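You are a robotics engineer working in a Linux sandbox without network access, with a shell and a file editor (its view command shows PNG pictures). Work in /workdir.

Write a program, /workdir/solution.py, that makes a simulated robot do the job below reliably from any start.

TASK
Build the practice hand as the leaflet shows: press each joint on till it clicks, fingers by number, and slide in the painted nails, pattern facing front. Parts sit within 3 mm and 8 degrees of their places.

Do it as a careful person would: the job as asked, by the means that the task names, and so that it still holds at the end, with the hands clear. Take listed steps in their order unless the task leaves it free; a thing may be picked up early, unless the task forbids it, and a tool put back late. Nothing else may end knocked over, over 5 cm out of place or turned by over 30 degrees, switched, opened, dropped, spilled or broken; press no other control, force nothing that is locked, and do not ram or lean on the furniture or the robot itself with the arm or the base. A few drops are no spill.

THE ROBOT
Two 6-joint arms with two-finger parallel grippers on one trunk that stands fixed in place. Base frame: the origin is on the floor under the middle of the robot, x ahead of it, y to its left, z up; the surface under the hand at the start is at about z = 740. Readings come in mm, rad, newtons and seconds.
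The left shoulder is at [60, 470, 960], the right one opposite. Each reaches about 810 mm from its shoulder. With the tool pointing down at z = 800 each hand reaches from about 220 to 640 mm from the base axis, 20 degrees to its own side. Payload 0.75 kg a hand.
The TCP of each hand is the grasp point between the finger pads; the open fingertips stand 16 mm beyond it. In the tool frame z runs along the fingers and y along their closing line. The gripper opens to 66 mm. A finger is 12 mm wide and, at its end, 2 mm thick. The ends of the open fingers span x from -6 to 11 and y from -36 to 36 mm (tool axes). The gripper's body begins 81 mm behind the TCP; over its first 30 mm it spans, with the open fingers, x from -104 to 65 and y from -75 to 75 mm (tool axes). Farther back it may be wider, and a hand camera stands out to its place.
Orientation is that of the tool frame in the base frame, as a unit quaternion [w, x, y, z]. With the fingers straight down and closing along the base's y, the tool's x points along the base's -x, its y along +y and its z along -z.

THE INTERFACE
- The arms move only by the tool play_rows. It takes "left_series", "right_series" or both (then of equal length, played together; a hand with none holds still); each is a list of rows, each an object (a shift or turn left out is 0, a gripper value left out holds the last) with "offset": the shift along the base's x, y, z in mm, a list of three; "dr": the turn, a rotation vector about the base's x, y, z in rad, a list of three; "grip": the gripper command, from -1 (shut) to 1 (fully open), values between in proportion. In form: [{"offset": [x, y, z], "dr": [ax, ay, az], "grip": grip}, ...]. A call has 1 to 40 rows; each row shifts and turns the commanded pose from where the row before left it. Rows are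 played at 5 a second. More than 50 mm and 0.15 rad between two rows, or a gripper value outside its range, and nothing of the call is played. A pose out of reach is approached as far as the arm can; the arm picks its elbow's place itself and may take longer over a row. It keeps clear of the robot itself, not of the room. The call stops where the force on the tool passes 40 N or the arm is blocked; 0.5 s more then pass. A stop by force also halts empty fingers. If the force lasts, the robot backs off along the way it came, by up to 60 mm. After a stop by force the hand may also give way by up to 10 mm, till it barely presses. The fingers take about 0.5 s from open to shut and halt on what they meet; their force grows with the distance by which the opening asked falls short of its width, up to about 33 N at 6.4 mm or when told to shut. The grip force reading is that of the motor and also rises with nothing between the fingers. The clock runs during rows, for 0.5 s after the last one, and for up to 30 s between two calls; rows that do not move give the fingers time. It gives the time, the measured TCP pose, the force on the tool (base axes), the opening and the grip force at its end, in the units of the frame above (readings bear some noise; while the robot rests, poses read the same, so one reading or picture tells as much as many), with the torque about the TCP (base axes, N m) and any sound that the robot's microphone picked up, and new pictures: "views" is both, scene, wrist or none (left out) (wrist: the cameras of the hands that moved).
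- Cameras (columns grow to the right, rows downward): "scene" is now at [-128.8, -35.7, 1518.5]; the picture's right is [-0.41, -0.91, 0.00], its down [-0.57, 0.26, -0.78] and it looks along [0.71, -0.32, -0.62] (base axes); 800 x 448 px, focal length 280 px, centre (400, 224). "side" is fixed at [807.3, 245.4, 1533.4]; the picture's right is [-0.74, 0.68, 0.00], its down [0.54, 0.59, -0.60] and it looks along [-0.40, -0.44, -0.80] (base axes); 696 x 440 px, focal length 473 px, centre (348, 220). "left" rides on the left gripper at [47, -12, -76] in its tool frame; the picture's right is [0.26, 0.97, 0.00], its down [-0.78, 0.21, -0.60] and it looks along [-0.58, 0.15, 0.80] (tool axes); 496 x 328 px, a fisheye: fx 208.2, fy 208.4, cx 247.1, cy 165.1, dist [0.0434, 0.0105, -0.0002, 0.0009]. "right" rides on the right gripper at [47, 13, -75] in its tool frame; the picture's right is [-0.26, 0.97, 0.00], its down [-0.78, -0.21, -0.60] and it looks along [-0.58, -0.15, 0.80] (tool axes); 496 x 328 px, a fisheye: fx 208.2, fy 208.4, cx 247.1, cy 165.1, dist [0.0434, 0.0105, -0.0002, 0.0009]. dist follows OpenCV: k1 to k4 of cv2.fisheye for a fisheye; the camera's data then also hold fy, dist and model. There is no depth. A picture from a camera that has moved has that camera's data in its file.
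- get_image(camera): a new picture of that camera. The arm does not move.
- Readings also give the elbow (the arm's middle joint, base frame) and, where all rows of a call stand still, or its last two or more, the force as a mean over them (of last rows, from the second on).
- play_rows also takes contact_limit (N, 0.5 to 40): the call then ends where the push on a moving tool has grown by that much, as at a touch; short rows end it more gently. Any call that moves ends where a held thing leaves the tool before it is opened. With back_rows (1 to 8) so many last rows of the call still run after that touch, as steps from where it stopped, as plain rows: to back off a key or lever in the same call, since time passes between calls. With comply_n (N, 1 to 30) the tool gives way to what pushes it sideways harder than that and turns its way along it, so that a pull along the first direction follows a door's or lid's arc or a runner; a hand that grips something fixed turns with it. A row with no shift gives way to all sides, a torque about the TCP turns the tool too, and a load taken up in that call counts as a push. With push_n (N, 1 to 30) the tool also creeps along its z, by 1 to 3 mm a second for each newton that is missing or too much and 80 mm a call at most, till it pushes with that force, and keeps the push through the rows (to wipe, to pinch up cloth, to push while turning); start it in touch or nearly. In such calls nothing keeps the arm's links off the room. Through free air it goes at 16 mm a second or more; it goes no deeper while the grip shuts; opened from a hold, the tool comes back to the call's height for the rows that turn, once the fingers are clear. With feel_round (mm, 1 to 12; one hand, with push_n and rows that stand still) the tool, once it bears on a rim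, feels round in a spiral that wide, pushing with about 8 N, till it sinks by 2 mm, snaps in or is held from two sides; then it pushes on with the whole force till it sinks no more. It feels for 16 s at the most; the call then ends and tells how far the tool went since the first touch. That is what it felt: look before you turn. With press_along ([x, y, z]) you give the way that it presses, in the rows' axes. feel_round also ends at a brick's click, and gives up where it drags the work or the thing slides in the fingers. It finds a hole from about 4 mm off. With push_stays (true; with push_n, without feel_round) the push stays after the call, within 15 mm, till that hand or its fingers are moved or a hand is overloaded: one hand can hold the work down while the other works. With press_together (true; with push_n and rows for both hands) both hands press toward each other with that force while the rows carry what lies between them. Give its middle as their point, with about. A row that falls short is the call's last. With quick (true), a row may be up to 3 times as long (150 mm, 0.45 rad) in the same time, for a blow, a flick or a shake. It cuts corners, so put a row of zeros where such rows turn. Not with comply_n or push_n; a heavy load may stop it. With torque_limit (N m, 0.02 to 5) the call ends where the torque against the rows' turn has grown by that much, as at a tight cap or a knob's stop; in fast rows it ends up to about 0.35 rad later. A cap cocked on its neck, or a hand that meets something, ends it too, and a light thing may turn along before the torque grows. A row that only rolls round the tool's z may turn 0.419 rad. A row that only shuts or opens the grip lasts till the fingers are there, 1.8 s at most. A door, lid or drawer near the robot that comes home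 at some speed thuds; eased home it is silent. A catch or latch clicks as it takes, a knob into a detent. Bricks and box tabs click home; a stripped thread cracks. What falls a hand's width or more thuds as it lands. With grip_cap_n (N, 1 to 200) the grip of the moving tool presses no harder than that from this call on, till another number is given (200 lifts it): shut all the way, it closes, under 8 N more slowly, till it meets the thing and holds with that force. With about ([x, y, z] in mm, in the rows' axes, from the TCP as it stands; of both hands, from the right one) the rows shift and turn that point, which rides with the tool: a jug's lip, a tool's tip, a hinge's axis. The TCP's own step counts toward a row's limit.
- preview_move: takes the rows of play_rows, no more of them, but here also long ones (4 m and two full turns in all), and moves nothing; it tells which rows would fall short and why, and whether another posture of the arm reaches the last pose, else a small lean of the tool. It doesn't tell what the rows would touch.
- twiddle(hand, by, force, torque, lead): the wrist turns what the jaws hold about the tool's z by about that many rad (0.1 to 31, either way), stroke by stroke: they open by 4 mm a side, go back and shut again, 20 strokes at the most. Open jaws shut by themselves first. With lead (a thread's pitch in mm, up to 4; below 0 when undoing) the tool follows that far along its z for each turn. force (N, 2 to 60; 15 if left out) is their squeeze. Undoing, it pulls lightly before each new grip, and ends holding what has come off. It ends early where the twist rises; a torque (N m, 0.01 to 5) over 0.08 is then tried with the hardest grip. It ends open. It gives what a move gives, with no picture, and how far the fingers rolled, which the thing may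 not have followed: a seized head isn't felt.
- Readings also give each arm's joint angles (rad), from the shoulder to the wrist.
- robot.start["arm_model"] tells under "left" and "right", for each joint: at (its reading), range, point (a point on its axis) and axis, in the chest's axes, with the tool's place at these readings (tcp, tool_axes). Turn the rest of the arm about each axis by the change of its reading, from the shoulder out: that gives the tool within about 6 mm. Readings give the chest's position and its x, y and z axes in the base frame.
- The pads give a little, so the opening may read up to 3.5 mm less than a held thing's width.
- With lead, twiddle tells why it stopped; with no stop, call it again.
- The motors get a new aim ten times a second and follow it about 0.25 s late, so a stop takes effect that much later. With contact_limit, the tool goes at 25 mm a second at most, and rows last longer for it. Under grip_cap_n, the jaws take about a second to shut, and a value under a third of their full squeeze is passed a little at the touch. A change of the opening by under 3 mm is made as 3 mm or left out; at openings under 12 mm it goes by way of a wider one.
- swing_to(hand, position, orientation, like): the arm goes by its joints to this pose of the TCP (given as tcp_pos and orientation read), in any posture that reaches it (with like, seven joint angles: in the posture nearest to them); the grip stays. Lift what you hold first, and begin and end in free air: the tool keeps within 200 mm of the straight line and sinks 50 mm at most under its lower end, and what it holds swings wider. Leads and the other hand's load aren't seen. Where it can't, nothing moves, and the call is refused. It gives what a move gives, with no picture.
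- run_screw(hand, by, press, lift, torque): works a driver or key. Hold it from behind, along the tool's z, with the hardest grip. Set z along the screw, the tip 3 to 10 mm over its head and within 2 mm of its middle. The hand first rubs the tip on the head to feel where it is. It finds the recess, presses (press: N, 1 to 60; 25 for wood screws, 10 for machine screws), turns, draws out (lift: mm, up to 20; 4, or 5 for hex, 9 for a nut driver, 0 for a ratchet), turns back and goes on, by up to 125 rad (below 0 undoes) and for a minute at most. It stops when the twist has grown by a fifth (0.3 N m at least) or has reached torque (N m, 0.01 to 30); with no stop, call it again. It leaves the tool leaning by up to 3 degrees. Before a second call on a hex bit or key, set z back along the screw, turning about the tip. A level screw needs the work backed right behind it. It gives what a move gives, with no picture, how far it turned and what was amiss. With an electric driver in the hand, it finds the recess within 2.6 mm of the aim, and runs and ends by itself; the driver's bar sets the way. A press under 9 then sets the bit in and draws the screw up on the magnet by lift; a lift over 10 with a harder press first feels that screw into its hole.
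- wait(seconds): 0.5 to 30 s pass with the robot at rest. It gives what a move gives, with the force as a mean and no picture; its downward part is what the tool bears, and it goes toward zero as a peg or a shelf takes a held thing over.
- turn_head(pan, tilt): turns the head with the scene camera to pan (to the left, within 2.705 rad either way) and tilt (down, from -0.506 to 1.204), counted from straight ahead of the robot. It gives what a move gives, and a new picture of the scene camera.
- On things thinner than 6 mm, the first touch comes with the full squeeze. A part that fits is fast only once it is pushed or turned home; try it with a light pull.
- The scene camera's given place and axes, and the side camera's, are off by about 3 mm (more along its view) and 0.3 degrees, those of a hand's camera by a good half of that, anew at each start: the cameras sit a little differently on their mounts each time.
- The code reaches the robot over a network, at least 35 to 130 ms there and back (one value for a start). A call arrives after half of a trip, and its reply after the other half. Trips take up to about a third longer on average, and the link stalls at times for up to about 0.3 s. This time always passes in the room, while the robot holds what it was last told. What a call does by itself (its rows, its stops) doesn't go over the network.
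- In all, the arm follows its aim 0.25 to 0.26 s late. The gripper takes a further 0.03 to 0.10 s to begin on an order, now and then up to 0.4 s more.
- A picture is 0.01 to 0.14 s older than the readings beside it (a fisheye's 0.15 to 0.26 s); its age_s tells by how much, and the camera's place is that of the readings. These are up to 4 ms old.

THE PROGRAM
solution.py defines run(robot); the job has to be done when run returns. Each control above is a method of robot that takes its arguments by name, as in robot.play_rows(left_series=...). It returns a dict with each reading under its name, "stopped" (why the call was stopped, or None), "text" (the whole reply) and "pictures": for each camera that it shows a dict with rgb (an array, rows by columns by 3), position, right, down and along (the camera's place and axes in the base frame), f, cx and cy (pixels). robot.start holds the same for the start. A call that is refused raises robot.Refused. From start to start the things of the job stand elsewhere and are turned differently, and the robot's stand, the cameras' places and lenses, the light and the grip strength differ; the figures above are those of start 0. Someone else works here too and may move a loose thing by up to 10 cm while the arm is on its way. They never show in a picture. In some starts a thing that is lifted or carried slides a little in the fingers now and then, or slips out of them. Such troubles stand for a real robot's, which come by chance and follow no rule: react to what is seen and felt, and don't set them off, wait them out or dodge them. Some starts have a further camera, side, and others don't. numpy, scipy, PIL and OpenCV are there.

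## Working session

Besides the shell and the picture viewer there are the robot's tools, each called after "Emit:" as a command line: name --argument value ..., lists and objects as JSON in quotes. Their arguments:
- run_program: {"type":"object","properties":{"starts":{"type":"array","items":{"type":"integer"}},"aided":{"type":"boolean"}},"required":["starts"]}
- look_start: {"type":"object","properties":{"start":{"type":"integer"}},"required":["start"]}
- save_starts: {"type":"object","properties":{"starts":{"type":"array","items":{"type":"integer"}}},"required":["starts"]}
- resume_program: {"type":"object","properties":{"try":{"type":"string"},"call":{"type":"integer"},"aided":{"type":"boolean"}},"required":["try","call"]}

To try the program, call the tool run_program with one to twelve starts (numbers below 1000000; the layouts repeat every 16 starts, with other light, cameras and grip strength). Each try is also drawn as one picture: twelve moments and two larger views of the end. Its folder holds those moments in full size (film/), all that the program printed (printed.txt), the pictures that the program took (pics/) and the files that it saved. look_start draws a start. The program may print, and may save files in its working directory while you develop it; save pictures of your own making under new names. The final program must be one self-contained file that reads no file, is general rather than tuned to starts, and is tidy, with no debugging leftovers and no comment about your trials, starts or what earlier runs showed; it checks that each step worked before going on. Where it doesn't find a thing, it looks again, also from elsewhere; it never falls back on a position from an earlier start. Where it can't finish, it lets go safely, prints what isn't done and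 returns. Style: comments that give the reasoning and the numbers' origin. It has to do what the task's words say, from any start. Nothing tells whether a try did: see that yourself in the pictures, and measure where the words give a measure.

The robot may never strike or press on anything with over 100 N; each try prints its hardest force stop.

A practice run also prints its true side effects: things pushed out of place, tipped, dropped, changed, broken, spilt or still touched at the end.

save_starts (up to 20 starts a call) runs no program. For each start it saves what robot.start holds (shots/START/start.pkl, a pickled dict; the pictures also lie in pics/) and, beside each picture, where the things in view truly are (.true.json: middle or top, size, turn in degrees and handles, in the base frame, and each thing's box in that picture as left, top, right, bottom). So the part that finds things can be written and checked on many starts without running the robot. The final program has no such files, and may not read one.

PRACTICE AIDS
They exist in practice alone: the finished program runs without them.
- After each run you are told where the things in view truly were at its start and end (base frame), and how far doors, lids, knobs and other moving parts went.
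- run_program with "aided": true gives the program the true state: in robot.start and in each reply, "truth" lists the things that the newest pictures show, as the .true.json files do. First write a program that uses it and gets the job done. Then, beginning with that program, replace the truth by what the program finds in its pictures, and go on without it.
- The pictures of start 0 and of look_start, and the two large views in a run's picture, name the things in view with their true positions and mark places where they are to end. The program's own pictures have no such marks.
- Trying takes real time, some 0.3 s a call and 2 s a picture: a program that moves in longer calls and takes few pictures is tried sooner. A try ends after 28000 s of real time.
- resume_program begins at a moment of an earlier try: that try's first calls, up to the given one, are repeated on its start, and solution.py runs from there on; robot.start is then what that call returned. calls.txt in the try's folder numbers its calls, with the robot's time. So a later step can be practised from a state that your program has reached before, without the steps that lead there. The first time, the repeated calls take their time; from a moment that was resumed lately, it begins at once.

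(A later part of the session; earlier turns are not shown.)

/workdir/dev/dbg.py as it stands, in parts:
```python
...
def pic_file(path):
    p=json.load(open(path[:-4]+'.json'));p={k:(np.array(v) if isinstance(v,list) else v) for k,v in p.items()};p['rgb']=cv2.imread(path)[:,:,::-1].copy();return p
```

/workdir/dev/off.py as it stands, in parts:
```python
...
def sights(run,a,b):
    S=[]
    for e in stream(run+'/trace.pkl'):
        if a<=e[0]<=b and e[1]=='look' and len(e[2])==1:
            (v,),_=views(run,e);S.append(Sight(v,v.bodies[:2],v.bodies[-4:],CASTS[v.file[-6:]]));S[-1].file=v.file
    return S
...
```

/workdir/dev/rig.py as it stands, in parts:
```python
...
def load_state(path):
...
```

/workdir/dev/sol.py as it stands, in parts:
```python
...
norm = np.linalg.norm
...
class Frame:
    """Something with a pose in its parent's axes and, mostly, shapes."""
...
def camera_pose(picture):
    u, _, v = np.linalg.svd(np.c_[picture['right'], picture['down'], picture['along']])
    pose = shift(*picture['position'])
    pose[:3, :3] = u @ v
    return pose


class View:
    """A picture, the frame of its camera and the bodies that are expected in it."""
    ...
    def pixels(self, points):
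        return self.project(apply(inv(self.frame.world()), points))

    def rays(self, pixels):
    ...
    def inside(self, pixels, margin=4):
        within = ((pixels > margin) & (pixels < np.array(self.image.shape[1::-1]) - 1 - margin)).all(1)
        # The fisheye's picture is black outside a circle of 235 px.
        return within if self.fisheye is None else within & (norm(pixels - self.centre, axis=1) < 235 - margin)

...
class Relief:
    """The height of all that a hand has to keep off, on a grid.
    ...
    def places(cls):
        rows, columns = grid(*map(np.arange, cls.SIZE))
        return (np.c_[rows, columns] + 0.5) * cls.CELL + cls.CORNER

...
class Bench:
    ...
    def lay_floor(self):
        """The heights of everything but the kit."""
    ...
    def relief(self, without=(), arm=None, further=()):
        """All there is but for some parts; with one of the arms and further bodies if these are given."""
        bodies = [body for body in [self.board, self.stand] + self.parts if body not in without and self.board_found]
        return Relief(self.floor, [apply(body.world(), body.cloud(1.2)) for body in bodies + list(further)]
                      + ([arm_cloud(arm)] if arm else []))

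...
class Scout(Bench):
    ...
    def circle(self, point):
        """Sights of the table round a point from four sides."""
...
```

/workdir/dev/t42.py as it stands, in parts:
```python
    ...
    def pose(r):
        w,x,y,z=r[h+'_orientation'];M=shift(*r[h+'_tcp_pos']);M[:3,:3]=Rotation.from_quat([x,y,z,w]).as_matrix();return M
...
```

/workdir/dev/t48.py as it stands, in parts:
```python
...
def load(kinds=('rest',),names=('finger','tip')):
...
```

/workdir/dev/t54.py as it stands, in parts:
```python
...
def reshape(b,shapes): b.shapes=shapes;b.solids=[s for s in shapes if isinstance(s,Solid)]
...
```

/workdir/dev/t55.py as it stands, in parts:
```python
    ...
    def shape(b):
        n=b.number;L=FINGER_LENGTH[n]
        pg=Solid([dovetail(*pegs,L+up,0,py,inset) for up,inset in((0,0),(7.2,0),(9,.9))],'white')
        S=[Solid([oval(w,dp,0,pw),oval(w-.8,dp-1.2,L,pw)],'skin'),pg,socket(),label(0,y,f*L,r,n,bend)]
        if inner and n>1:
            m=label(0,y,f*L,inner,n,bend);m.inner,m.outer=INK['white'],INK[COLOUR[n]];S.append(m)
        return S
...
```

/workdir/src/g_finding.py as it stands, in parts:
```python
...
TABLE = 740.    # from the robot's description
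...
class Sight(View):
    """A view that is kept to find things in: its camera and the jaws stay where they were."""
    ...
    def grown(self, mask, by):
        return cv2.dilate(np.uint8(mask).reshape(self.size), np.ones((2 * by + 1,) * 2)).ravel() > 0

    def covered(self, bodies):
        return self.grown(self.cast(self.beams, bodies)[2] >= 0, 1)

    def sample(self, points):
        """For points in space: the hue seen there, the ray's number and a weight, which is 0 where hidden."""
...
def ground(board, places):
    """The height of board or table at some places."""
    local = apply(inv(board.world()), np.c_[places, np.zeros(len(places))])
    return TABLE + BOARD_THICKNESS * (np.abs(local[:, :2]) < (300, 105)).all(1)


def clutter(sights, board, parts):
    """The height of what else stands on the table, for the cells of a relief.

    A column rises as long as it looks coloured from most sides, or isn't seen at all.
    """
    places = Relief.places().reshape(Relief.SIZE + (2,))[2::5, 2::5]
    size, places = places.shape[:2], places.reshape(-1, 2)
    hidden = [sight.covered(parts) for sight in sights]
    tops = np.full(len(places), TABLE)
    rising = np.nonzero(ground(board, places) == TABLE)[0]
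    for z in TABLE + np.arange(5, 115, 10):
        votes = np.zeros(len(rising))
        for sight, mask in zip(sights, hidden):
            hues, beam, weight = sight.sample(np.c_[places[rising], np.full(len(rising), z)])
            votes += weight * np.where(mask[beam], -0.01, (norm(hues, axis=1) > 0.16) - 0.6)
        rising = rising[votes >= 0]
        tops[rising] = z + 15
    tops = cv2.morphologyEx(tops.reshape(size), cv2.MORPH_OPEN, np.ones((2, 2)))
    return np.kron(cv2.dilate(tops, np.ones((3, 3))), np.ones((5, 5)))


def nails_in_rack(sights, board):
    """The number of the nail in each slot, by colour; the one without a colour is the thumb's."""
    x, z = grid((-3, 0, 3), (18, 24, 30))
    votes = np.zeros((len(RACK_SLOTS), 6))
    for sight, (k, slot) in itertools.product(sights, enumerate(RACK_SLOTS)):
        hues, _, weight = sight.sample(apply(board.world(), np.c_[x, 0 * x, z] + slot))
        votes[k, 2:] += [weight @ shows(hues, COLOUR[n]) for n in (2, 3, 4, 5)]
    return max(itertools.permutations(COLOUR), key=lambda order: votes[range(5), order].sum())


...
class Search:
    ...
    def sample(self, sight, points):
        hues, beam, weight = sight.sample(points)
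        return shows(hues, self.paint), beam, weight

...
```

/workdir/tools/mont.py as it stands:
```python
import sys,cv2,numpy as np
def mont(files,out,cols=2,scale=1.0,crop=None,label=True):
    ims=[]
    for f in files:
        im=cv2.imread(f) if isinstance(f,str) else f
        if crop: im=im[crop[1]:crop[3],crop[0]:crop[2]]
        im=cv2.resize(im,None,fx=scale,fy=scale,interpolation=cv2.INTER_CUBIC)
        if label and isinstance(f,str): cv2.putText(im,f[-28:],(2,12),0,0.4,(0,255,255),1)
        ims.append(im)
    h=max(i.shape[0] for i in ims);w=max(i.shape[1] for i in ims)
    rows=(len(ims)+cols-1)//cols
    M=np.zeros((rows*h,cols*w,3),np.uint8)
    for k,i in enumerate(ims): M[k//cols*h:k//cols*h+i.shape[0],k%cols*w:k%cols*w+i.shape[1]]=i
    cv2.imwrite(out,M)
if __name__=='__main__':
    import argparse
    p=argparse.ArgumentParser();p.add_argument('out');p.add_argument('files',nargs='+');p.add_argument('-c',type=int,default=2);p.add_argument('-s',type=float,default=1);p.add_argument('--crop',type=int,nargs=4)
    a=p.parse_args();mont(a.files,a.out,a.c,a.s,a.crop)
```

View /workdir/v/a.png

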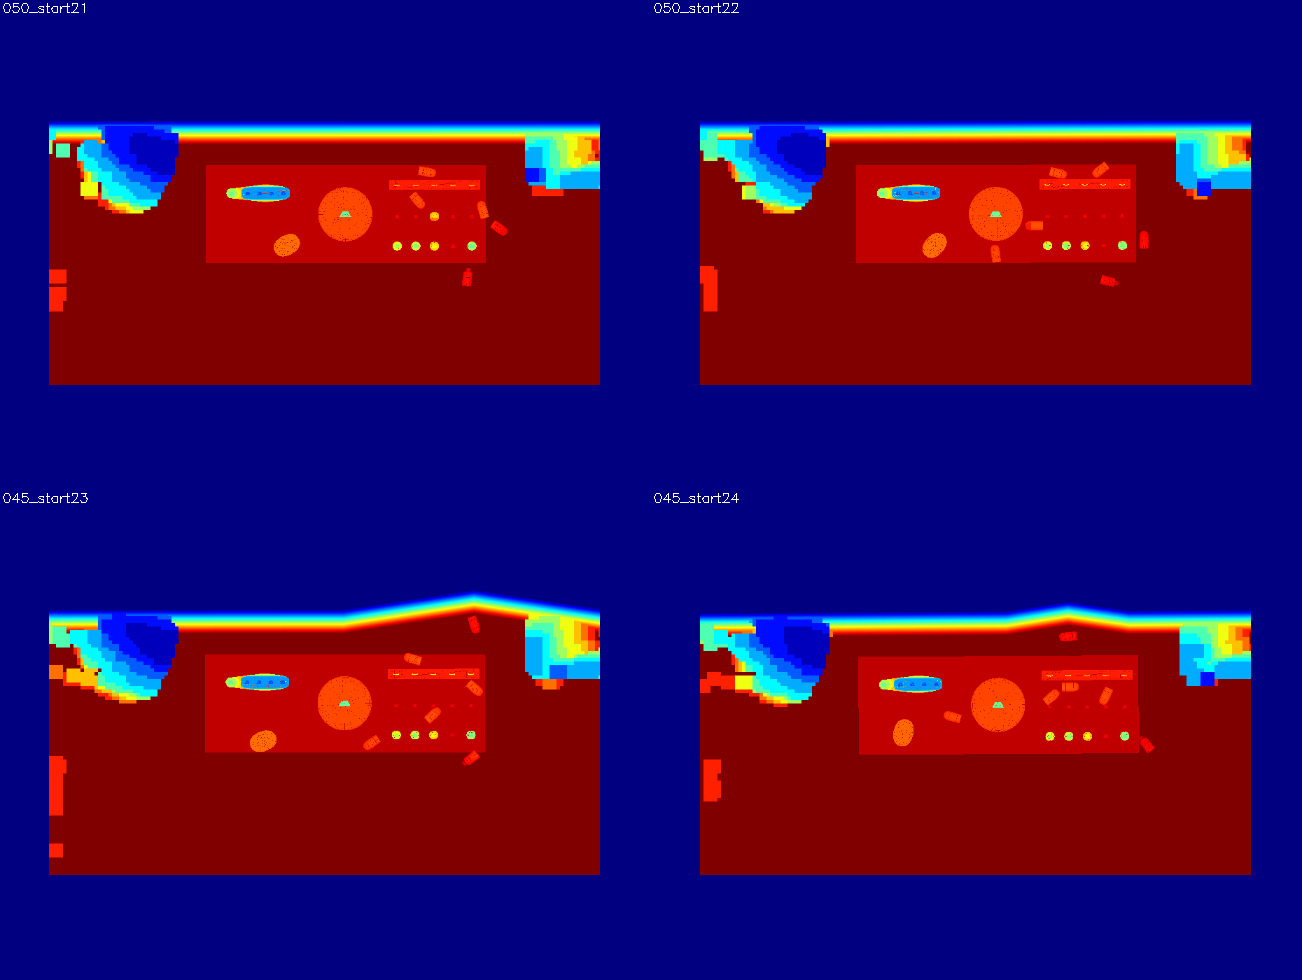

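```bash
cd /workdir/dev; cat > t71.py <<'E'
from off import *
run=sys.argv[1]
f=sorted(x for x in os.listdir('/workdir/runs/'+run) if x.startswith('s0') and x.endswith('pkl'))[0]
s=load_state(run+'/'+f)
S=sights(run,0,36)
P=Relief.places();C=np.ravel(s.clutter);k=(C>745)&(P[:,1]<-350)&(P[:,1]>-590)&(P[:,0]<700);pts=np.c_[P,C][k][::23]
I=[]
for v in S[:9]:
    im=np.uint8(v.image).copy()
    u=v.pixels(pts);ok=v.inside(u)
    for a in u[ok]: cv2.circle(im,tuple(map(int,a)),1,(255,0,0),-1)
    I.append(im)
mont(I,'/workdir/v/a.png',3)
E
python t71.py 050_start21; cat ../runs/050_start21/pics/000_scene.json | head -30; python -c "
import json
for t in json.load(open('/workdir/shots/5/pics/000_scene.true.json')): print(t if not isinstance(t,dict) else (t['name'],t.get('centre'),t.get('size')))
" | head -40
```

```text
{"position": [-134.4, -21.8, 1500.3], "right": [-0.2865, -0.9581, 0.0], "down": [-0.7479, 0.2237, -0.625], "along": [0.5988, -0.1791, -0.7807], "f": 321.4, "cx": 400.0, "cy": 224.0, "age_s": 0.1}time_s
things
```

View /workdir/v/a.png

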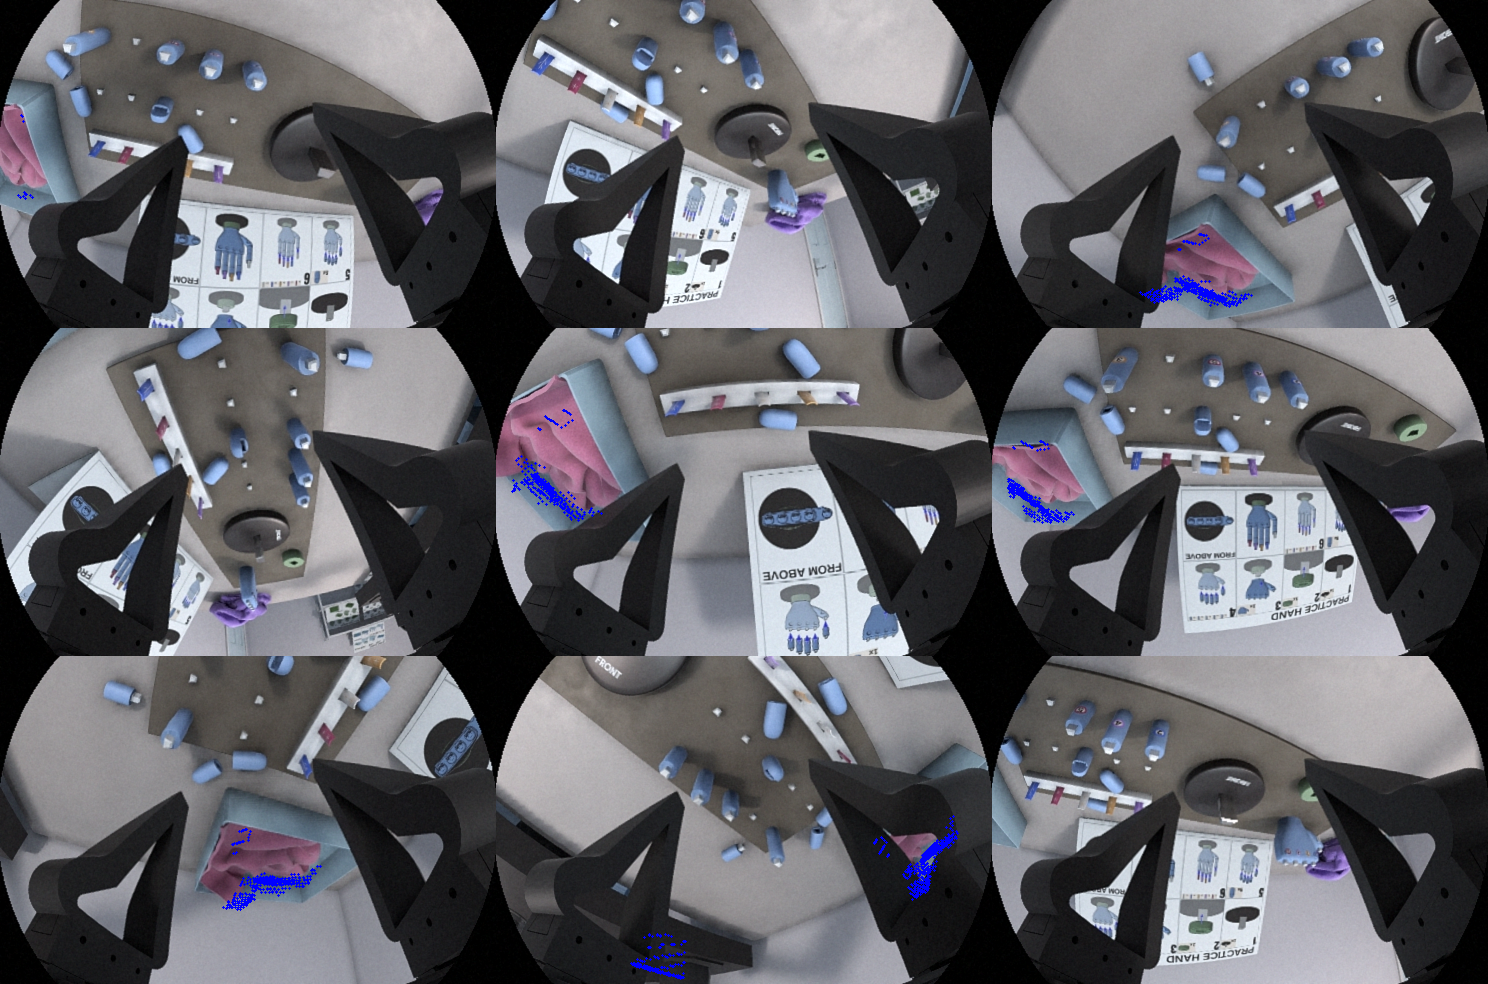

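```bash
cd /workdir/dev; cat dbg.py | head -60; cat > t72.py <<'E'
from off import *
I=[]
for run in sys.argv[1:]:
    CASTS.clear()
    S=sights(run,0,36)
    for v in [S[2],S[5],S[6]]:
        h=v.hue.reshape(v.image.shape[:2]+(2,))
        h=cv2.GaussianBlur(h,(0,0),1.5)
        im=np.uint8(np.clip(128+500*np.dstack([h[...,1],0*h[...,0],h[...,0]]),0,255))
        I.append(im)
mont(I,'/workdir/v/a.png',3)
E
python t72.py 050_start21 050_start22 045_start23
```

```text
import sys,pickle,time,json,os,glob
sys.path.insert(0,'/workdir/dev');sys.path.insert(0,'/workdir/tools')
from sol import *
import sol
from mont import mont
np.set_printoptions(precision=2,suppress=True,linewidth=220)
class Spy:
    def __init__(s,robot): s._r=robot;s.start=robot.start;s.Refused=robot.Refused;s.n=0;s.log=[];s.truth=None;s.t=0
    def __getattr__(s,k):
        if k.startswith('__'): raise AttributeError(k)
        def f(**kw):
            t=time.time();r=getattr(s._r,k)(**kw);s.n+=1;s.t+=time.time()-t
            ex=[l for l in r['text'].split('\n') if l and not l.startswith(('left_','right_','time_s','chest','head','left joints','right joints','truth','stops so far'))]
            ex=[l[:110] for l in ex if not l.startswith('pictures')]
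            if ex or r.get('stopped'): print(f'   [{s.n}] TEXT',ex)
            if r.get('truth'): s.truth=r['truth']
            s.log.append((s.n,k,kw,{a:b for a,b in r.items() if a!='pictures'}));return r
        return f
def draw(view,bodies,scale=2,box=None,gap=3.):
    im=cv2.resize((255*(view.image[:,:,::-1]/255)**.8).astype(np.uint8),None,fx=scale,fy=scale,interpolation=cv2.INTER_CUBIC)
    S=view.outline(bodies,gap) if bodies else None
    if S:
        off,w=view.find_edges(S,2)
        for u,o,ww in zip(S['pixel'],off,w):
            col=(0,255,0) if abs(o)<.6 and ww>0 else (0,0,255) if ww>0 else (255,100,0)
            cv2.circle(im,tuple(np.round(((u+.5)*scale-.5)*4).astype(int)),3 if scale<4 else 5,col,-1,cv2.LINE_AA,2)
    if box is not None:
        p=int(200*scale);im=np.pad(im,((p,p),(p,p),(0,0)));b=[int(x*scale)+p for x in box];im=im[b[1]:b[3],b[0]:b[2]]
    return np.ascontiguousarray(im[::-1,::-1]) if view.fisheye is not None else im
def truth_of(start):
    th={}
    for f in glob.glob(f'/workdir/shots/{start%16}/pics/*.true.json'):
        for t in json.load(open(f))['things']: th[(t['name'],tuple(t['centre']))]=t
    return list(th.values())
def pic_file(path):
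    p=json.load(open(path[:-4]+'.json'));p={k:(np.array(v) if isinstance(v,list) else v) for k,v in p.items()};p['rgb']=cv2.imread(path)[:,:,::-1].copy();return p
```

View /workdir/v/a.png

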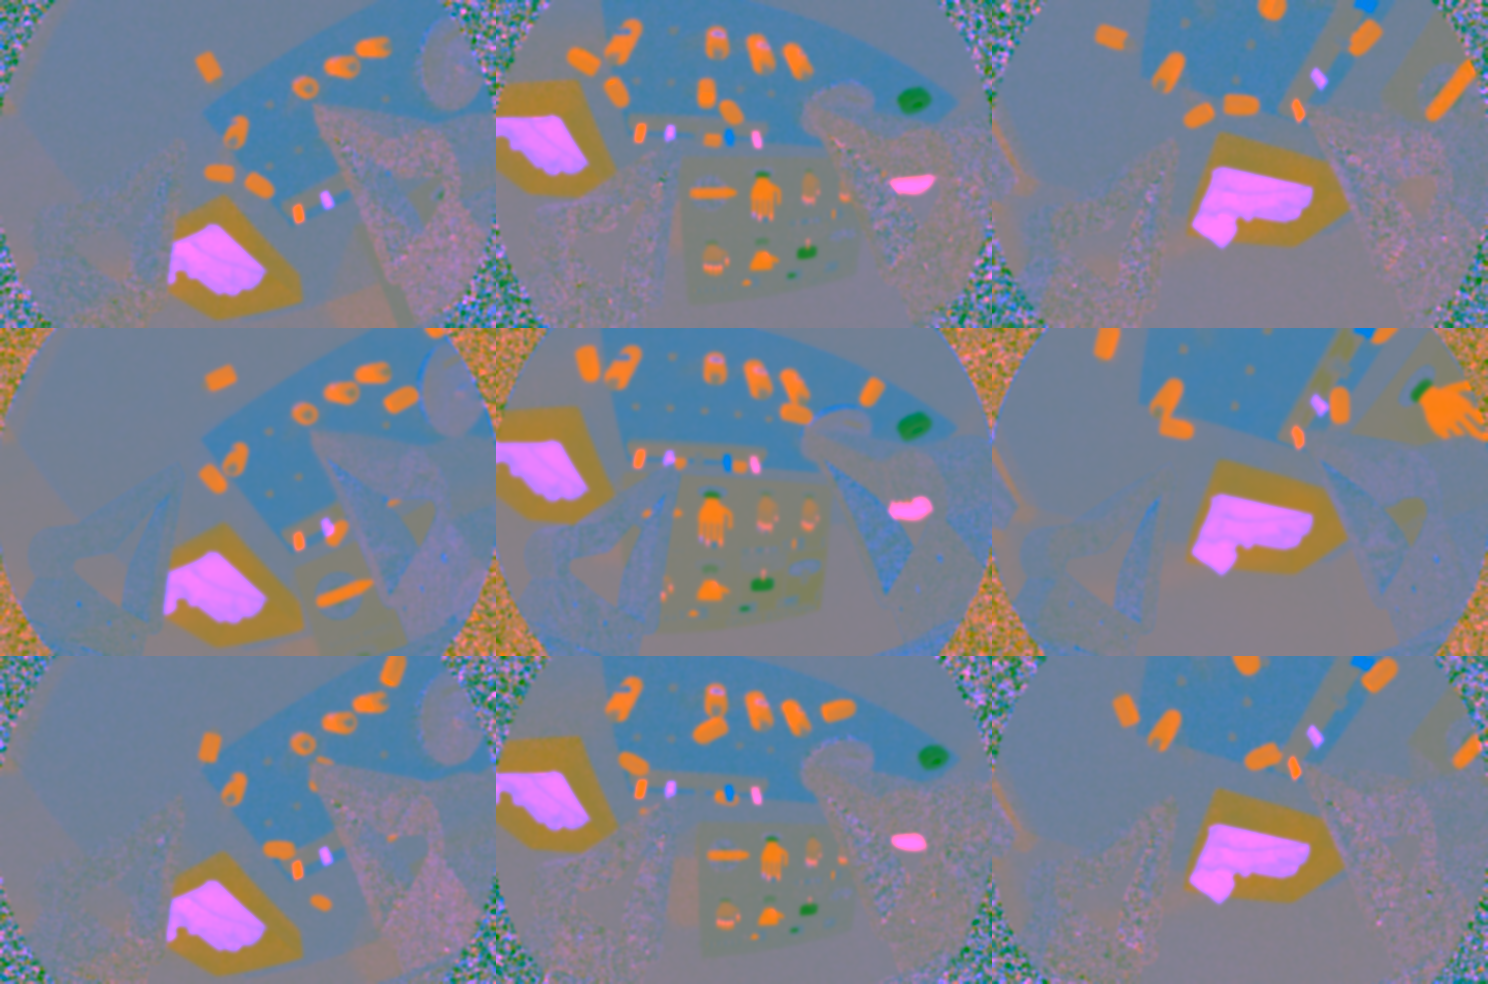

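```bash
cd /workdir; cp -r src dev/src_v5; cat dev/ed.py; cat > /tmp/e.py <<'E'
import sys; sys.path.insert(0,'/workdir/dev')
from ed import edit
s=open('/workdir/src/g_finding.py').read()
a=s.index('def clutter(');b=s.index('def nails_in_rack')
new='''def clutter(sights, board, parts):
    """The height of what else stands on the table, for the cells of a relief.

    A column rises as long as it differs from the table's hue from most sides, or isn't seen
    at all; it may overhang, as the rim of a bin does.
    """
    places = Relief.places().reshape(Relief.SIZE + (2,))[2::5, 2::5]
    size, places = places.shape[:2], places.reshape(-1, 2)
    rising = ground(board, places) == TABLE
    in_front = np.c_[places, np.full(len(places), TABLE)][rising & (norm(places - (380, 0), axis=1) < 300)]
    bare = [np.median(hues[weight > 0], axis=0) if weight.any() else 0
            for hues, _, weight in (sight.sample(in_front) for sight in sights)]
    hidden = [sight.covered(parts) for sight in sights]
    tops = np.full(size, TABLE)
    for z in TABLE + np.arange(5, 115, 10):
        votes = np.zeros(rising.sum())
        for sight, mask, table in zip(sights, hidden, bare):
            hues, beam, weight = sight.sample(np.c_[places[rising], np.full(len(votes), z)])
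            votes += weight * np.where(mask[beam], -0.01, (norm(hues - table, axis=1) > 0.11) - 0.6)
        rising[rising] = votes >= 0
        layer = cv2.morphologyEx(np.uint8(rising).reshape(size), cv2.MORPH_OPEN, np.ones((2, 2)))
        layer = cv2.dilate(layer, np.ones((3, 3))) > 0
        tops[layer], rising = z + 15, layer.ravel()
    return np.kron(tops, np.ones((5, 5)))


'''
open('/workdir/src/g_finding.py','w').write(s[:a]+new+s[b:])
E
python /tmp/e.py; python dev/build.py; cd dev; cat > t73.py <<'E'
from off import *
I=[];J=[]
for run in sys.argv[1:]:
    CASTS.clear()
    f=sorted(x for x in os.listdir('/workdir/runs/'+run) if x.startswith('s0') and x.endswith('pkl'))[0]
    s=load_state(run+'/'+f)
    S=sights(run,0,s.call)
    v=View(pic_file(sorted(glob.glob('/workdir/runs/%s/pics/00[1-9]_scene.png'%run))[0]),None,[s.board,s.stand])
    v.frame=Frame(camera_pose(pic_file(sorted(glob.glob('/workdir/runs/%s/pics/00[1-9]_scene.png'%run))[0])))
    t=time.time();s.clutter=clutter([Sight(v,[s.board,s.stand],[],[])]+S,s.board,s.parts);s.lay_floor();print(time.time()-t)
    r=s.relief().tops[0]
    im=cv2.applyColorMap(np.uint8(np.clip((r-740)*2,0,255)),cv2.COLORMAP_JET)[::-1,::-1].copy()[150:560]
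    im=cv2.resize(im,(744,328))
    cv2.putText(im,run,(2,12),0,.45,(255,255,255),1);I.append(im)
    v=S[5];u=v.pixels
    P=Relief.places();C=np.ravel(s.clutter);k=(C>745)&(P[:,1]<-330)&(P[:,1]>-590)&(P[:,0]<700);pts=np.c_[P,C][k][::11]
    for v in S[2],:
        im=np.uint8(v.image[...,::-1]).copy()
        u=v.pixels(pts);ok=v.inside(u)
        for a in u[ok]: im[int(a[1]),int(a[0])]=(0,0,255)
        I.append(im)
mont(I,'/workdir/v/a.png',2)
E
python t73.py 050_start21 050_start22 045_start23
```

```text
def edit(p,*pairs):
    p='/workdir/'+p;s=open(p).read()
    for a,b in zip(pairs[::2],pairs[1::2]):
        assert a in s,a
        s=s.replace(a,b)
    open(p,'w').write(s)
0.7959625720977783
0.6860134601593018
0.6737785339355469
```

View /workdir/v/a.png

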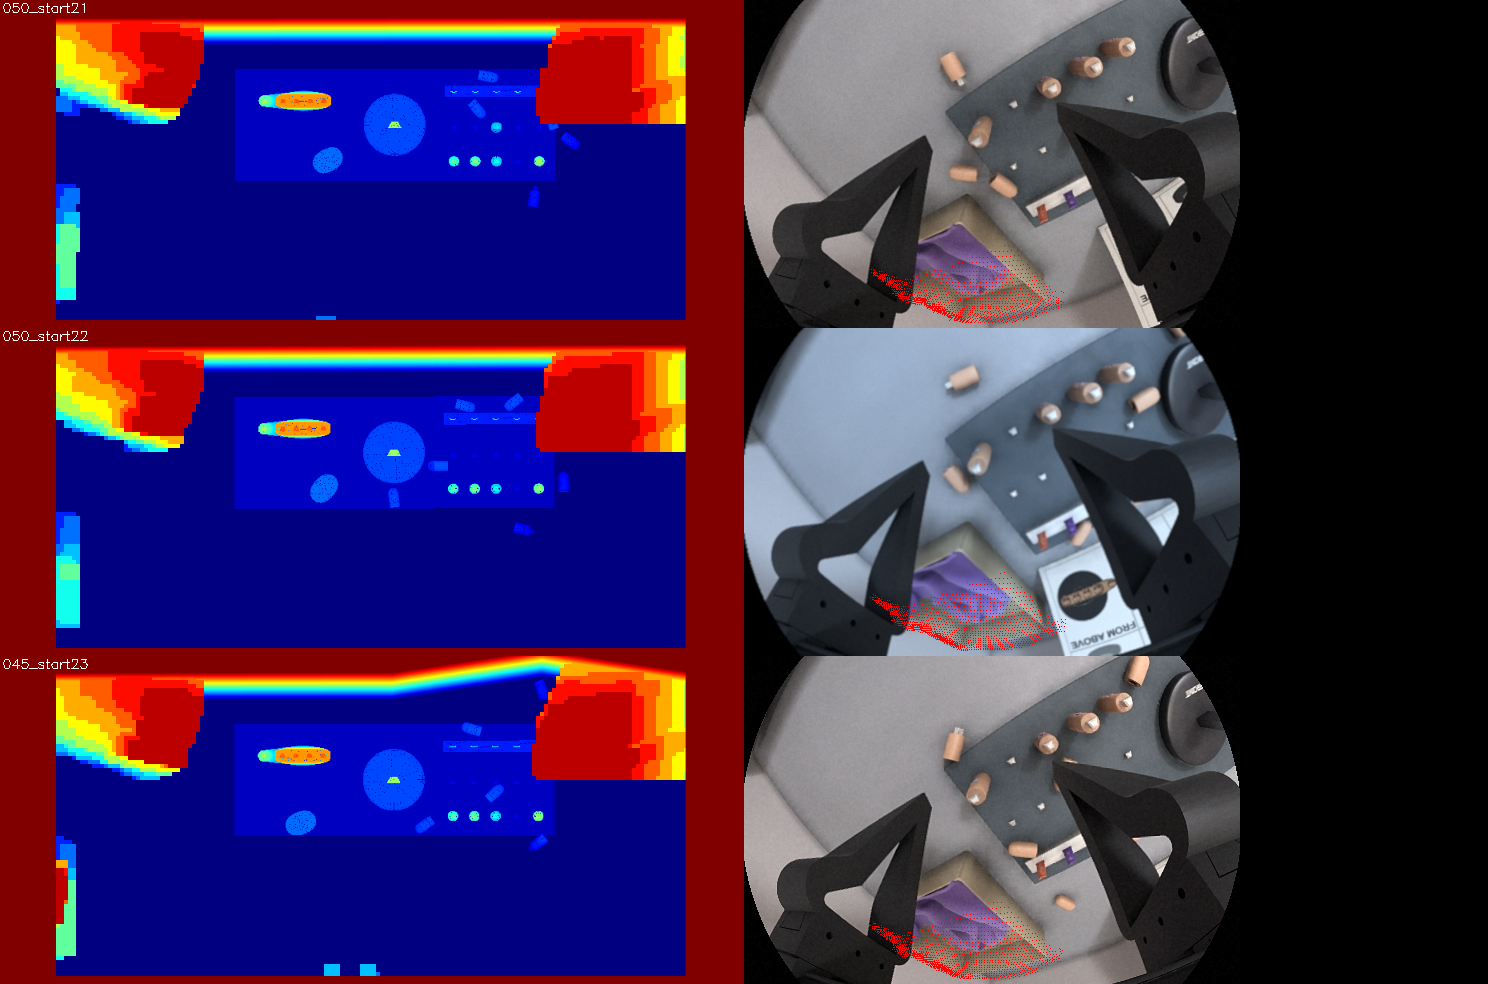

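```bash
cd /workdir/dev; cat > t74.py <<'E'
from off import *
run='050_start21'
S=sights(run,0,36)
I=[]
for k in (2,4,5,6):
    v=S[k];print(k,v.frame.pose[:3,3])
    im=cv2.resize(np.uint8(v.image[...,::-1]),None,fx=2,fy=2,interpolation=cv2.INTER_CUBIC)
    for x in range(0,992,100): cv2.putText(im,str(x//2),(x,10),0,.35,(0,255,255),1);im[:,x:x+1:,:][::10]=255
    for y in range(0,656,100): cv2.putText(im,str(y//2),(0,y+10),0,.35,(0,255,255),1);im[y:y+1,::10]=255
    I.append(im[:,:700])
mont(I,'/workdir/v/a.png',2)
E
python t74.py
```

```text
2 [ 430.84 -259.73  973.1 ]
4 [ 539.08 -251.68  950.39]
5 [ 382.7  -257.85  944.58]
6 [ 501.04 -231.45  950.92]
```

View /workdir/v/a.png

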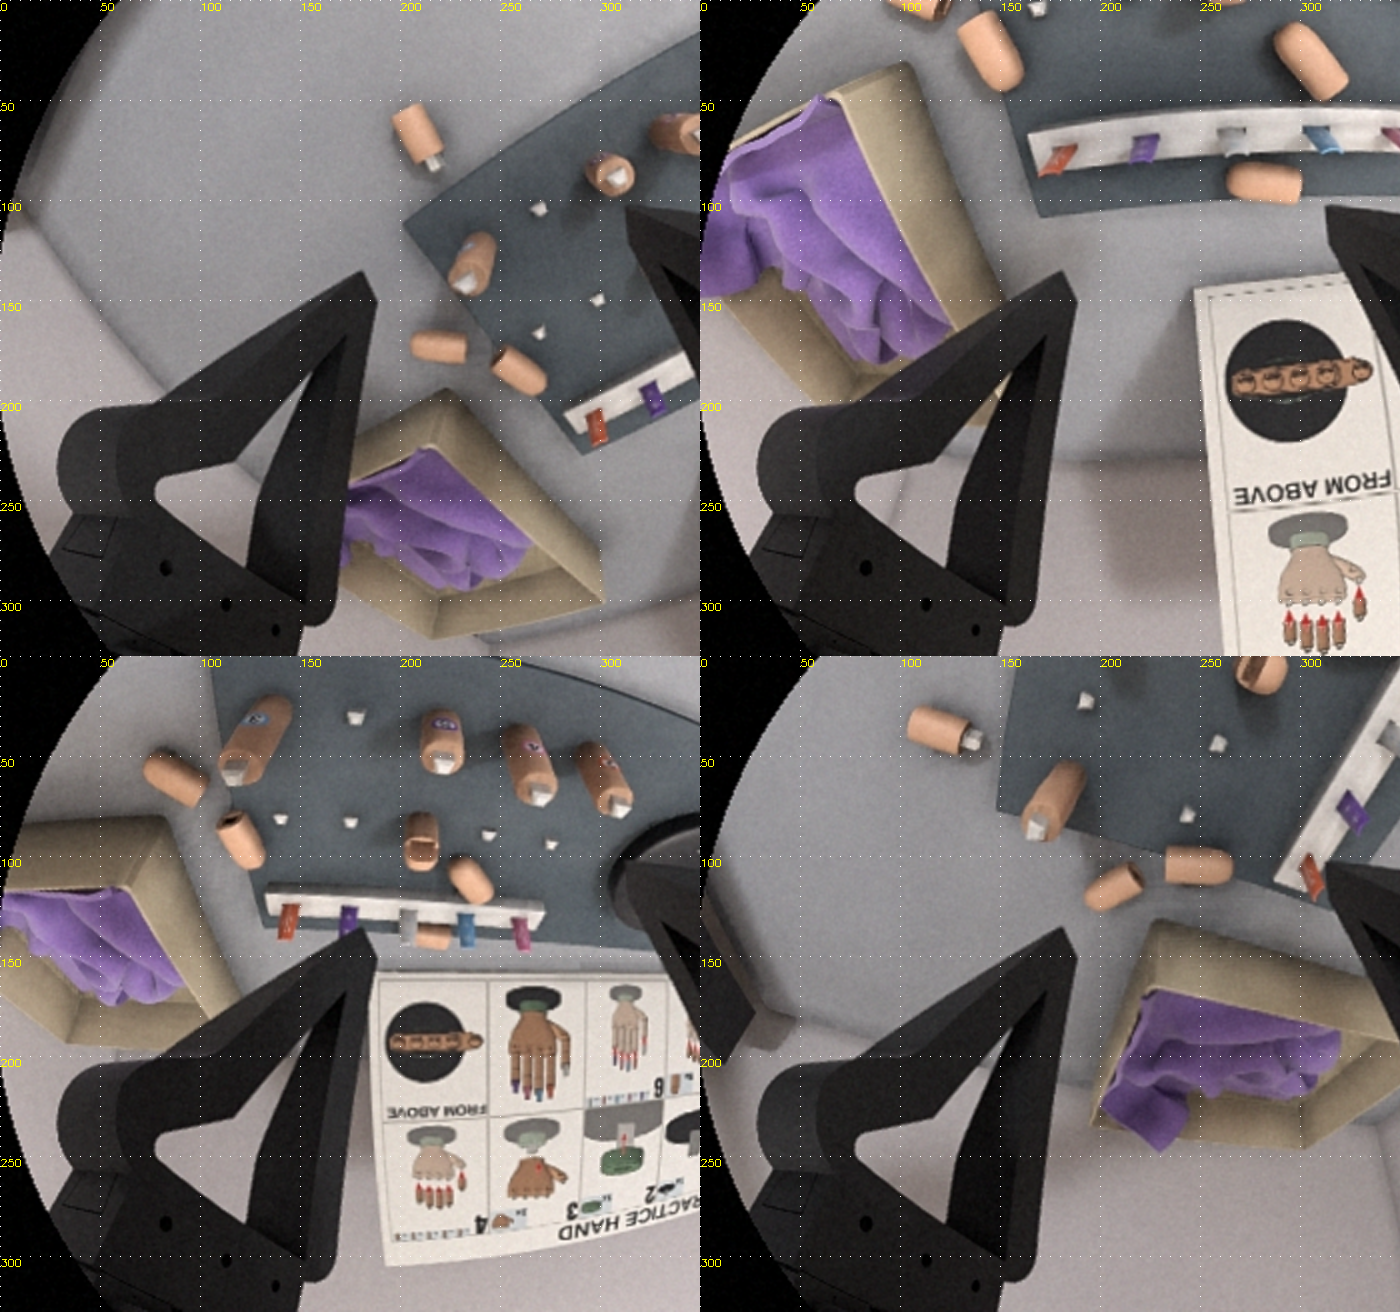

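```bash
cd /workdir/dev; cat > t75.py <<'E'
from off import *
run='050_start21'
S=sights(run,0,36)
def tri(obs):
    A=np.zeros((3,3));b=np.zeros(3)
    for k,u in obs.items():
        M=S[k].frame.pose;d=M[:3,:3]@S[k].rays(np.array([u],float))[0];P=np.eye(3)-np.outer(d,d);A+=P;b+=P@M[:3,3]
    return np.linalg.solve(A,b)
def on(k,u,z):
    M=S[k].frame.pose;d=M[:3,:3]@S[k].rays(np.array([u],float))[0];return M[:3,3]+d*(z-M[2,3])/d[2]
print(tri({2:(223,194),4:(103,31),5:(81,80),6:(227,132)}))
p=tri({2:(213,223),4:(66,46),5:(62,115),6:(222,166)});print(p)
print(on(2,(302,300),p[2]),on(2,(216,319),p[2]),on(6,(196,235),p[2]),on(6,(302,246),p[2]))
E
python t75.py; cd ..; python - <<'E'
import sys; sys.path.insert(0,'dev')
from off import *
I=[]
for k in range(16):
    im=cv2.imread('shots/%d/pics/000_scene.png'%k);I.append(cv2.resize(im,None,fx=.5,fy=.5,interpolation=cv2.INTER_AREA))
mont(I,'v/a.png',4)
E
```

```text
[ 543.33 -396.12  741.03]
[ 541.36 -396.52  799.83]
[ 776.09 -393.81  799.83] [ 775.5  -595.17  799.83] [ 545.99 -600.43  799.83] [ 777.2  -597.79  799.83]
```

View /workdir/v/a.png

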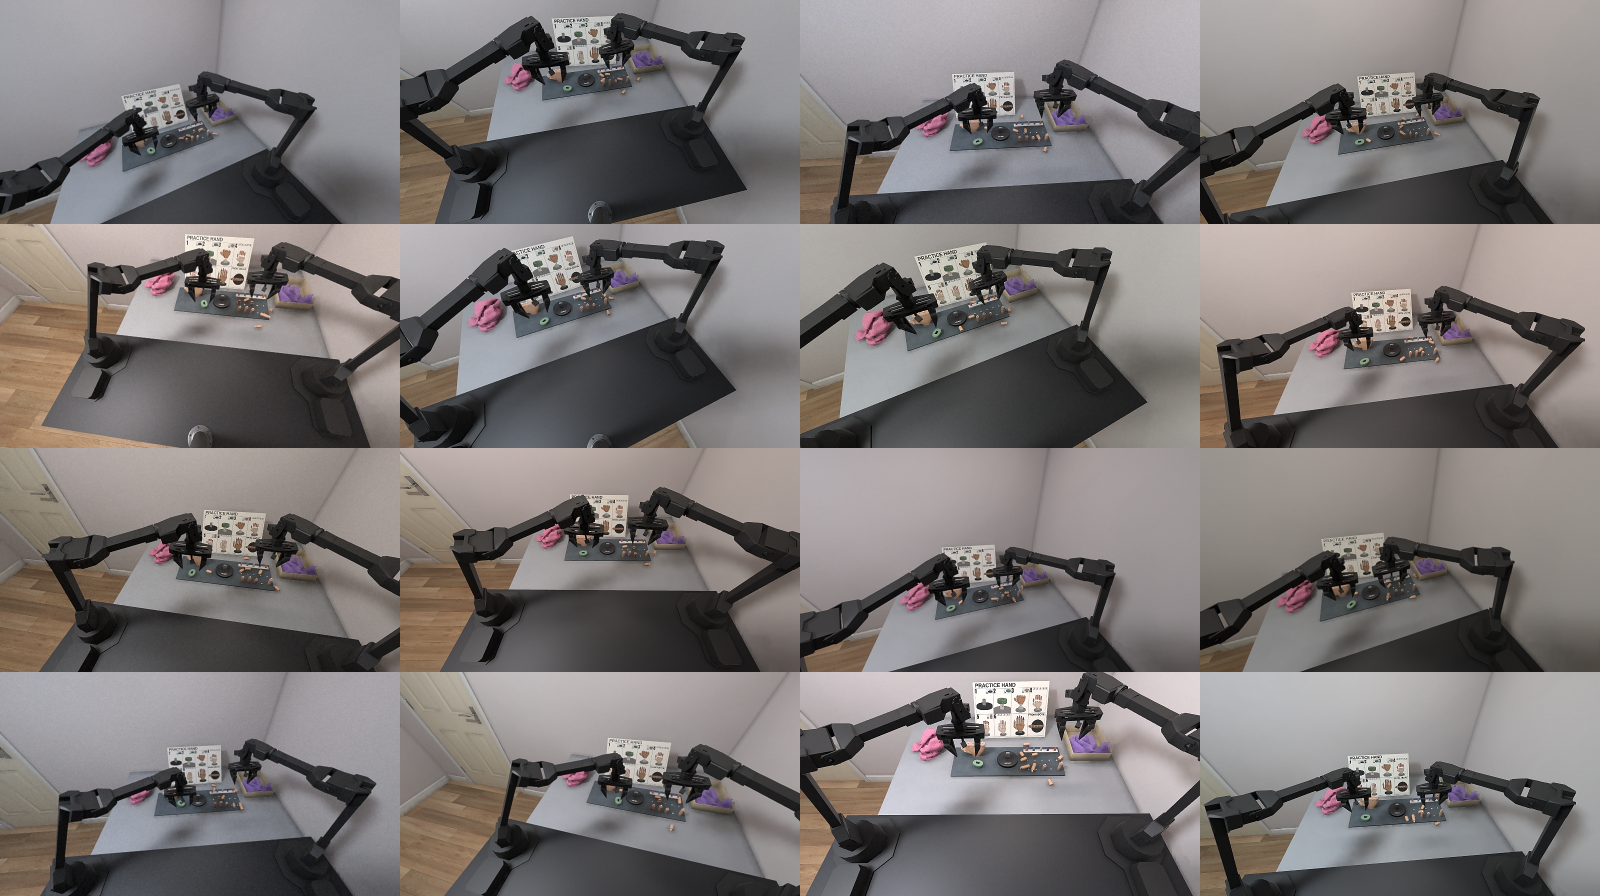

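```bash
cd /workdir; cat > /tmp/e.py <<'E'
import sys; sys.path.insert(0,'/workdir/dev')
from ed import edit
s=open('/workdir/src/g_finding.py').read()
a=s.index('def clutter(');b=s.index('def nails_in_rack')
new='''def clutter(sights, board, parts):
    """The height of what else stands on the table, for the cells of a relief.

    A column rises till some sight looks through it at something with about the table's hue.
    """
    places = Relief.places().reshape(Relief.SIZE + (2,))[2::5, 2::5]
    size, places = places.shape[:2], places.reshape(-1, 2)
    rising = np.nonzero(ground(board, places) == TABLE)[0]
    in_front = np.c_[places, np.full(len(places), TABLE)][rising[norm(places[rising] - (380, 0), axis=1) < 300]]
    plain = []
    for sight in sights:
        hues, _, weight = sight.sample(in_front)
        table = np.median(hues[weight > 0], axis=0) if weight.any() else 0
        hues = cv2.blur(sight.hue.reshape(sight.image.shape[:2] + (2,)), (3, 3))[::sight.STRIDE, ::sight.STRIDE]
        # Where two colours meet, they may blend to grey.
        coloured = ~sight.grown(~sight.grown(norm(hues - table, axis=2) > 0.11, 1), 1)
        plain.append(~coloured & ~sight.covered(parts))
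    tops = np.full(len(places), TABLE)
    for z in TABLE + np.arange(4, 115, 6):
        samples = [sight.sample(np.c_[places[rising], np.full(len(rising), z)]) for sight in sights]
        rising = rising[sum(weight * mask[beam] for (_, beam, weight), mask in zip(samples, plain)) < 0.3]
        tops[rising] = z + 8
    tops = cv2.morphologyEx(tops.reshape(size), cv2.MORPH_OPEN, np.ones((3, 3)))
    return np.kron(cv2.dilate(tops, np.ones((3, 3))), np.ones((5, 5)))


'''
open('/workdir/src/g_finding.py','w').write(s[:a]+new+s[b:])
E
python /tmp/e.py; python dev/build.py; cd dev; sed -i 's/S=sights(run,0,s.call)/S=sights(run,0,s.call)+(sights(run,833,833) if "21" in run else [])/; s/    v=S\[5\];u=v.pixels/    for y in (-385,-400,-420,-450): print(y,[int(r[int((x+50)\/1.5),int((y+700)\/1.5)]) for x in (520,530,540,550,570,600,650)])/' t73.py; python t73.py 050_start21 050_start22 045_start23
```

```text
0.6005058288574219
-385 [740, 740, 740, 740, 740, 740, 740]
-400 [740, 740, 776, 836, 842, 842, 842]
-420 [740, 740, 776, 836, 842, 842, 842]
-450 [740, 740, 752, 836, 836, 836, 836]
0.5600366592407227
-385 [740, 740, 740, 740, 740, 740, 740]
-400 [740, 740, 740, 740, 842, 842, 836]
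-420 [740, 740, 740, 830, 842, 842, 836]
-450 [740, 740, 740, 842, 842, 836, 836]
0.5973801612854004
-385 [740, 740, 740, 740, 740, 740, 740]
-400 [740, 740, 740, 836, 842, 842, 842]
-420 [740, 740, 740, 836, 842, 842, 842]
-450 [740, 740, 740, 842, 842, 842, 836]
```

View /workdir/v/a.png

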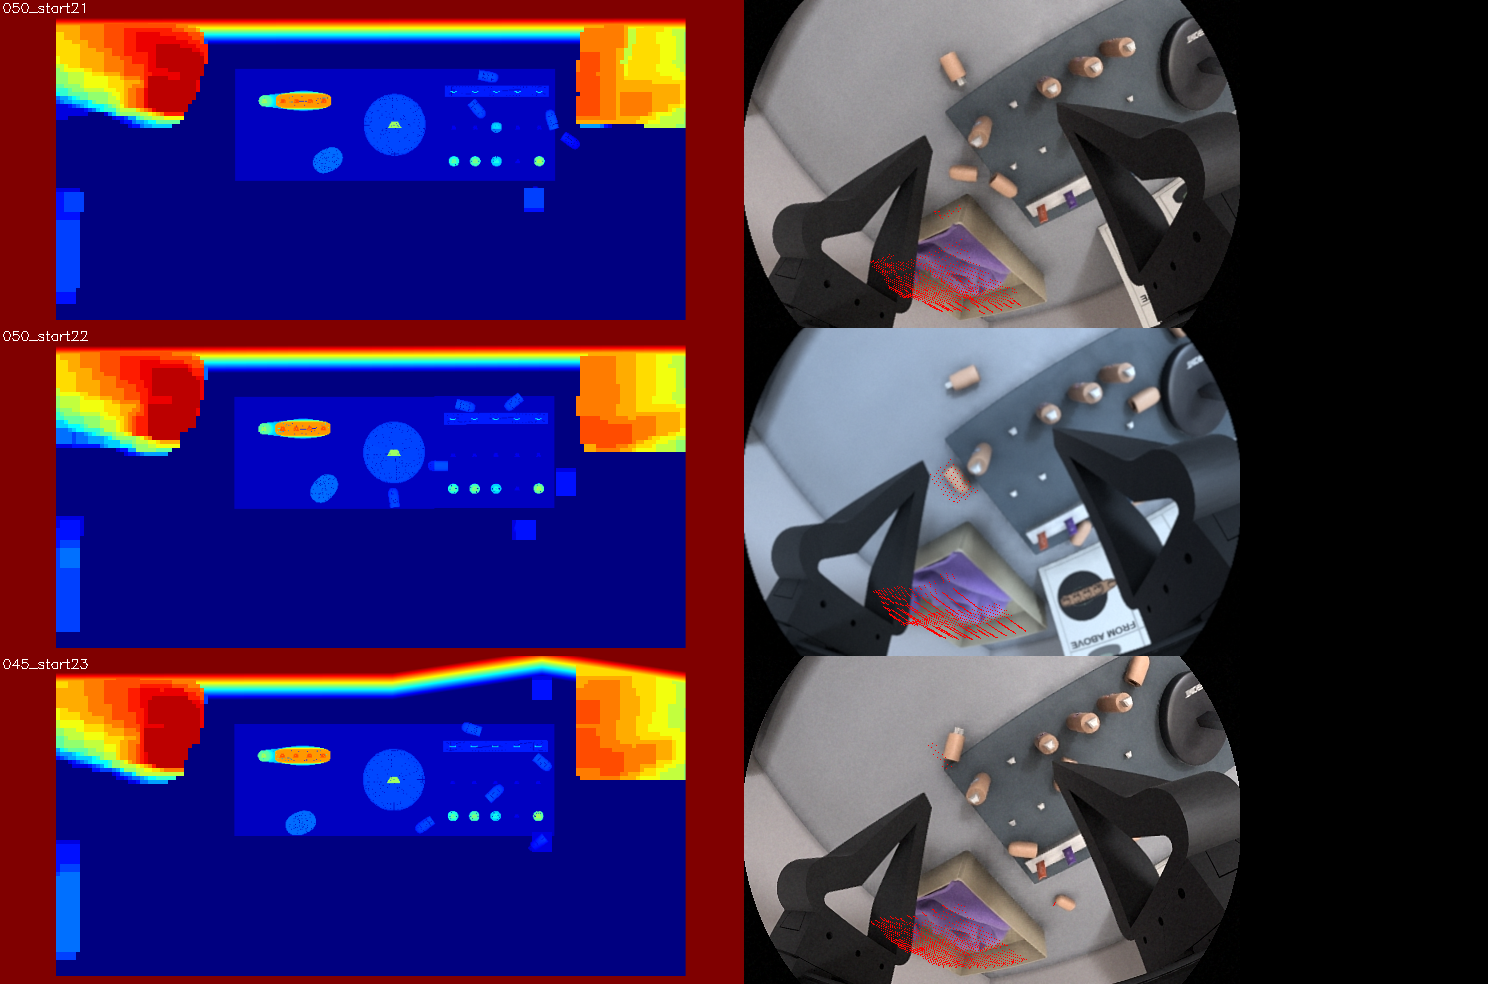

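```bash
cd /workdir/dev; cat > t76.py <<'E'
from off import *
I=[]
run='050_start21';S=sights(run,0,36)
for v in sights(run,833,833)+sights(run,843,843)+[S[4]]:
    print(v.frame.pose[:3,3])
    h=cv2.blur(v.hue.reshape(v.image.shape[:2]+(2,)),(3,3))
    P=Relief.places()[::37];P=P[(norm(P-(380,0),axis=1)<300)&(P[:,0]<430)]
    hu,_,w=v.sample(np.c_[P,np.full(len(P),740.)]);tb=np.median(hu[w>0],axis=0);print(tb,(w>0).sum())
    I.append(np.uint8(np.clip(128+500*np.dstack([h[...,1],0*h[...,0],h[...,0]]),0,255)))
    I.append(cv2.applyColorMap(np.uint8(np.clip(norm(h-tb,axis=2)*1000,0,255)),cv2.COLORMAP_JET))
mont(I,'/workdir/v/a.png',2)
E
python t76.py
```

```text
[ 451.54 -440.9   822.66]
[-0.04  0.06] 183
[ 440.82 -421.44  830.59]
[nan nan] 0
[ 539.08 -251.68  950.39]
[nan nan] 0
numpy/_core/fromnumeric.py:3860: RuntimeWarning: Mean of empty slice.
  return _methods._mean(a, axis=axis, dtype=dtype,
numpy/_core/_methods.py:136: RuntimeWarning: invalid value encountered in divide
  ret = um.true_divide(
/workdir/dev/t76.py:10: RuntimeWarning: invalid value encountered in cast
  I.append(cv2.applyColorMap(np.uint8(np.clip(norm(h-tb,axis=2)*1000,0,255)),cv2.COLORMAP_JET))
```

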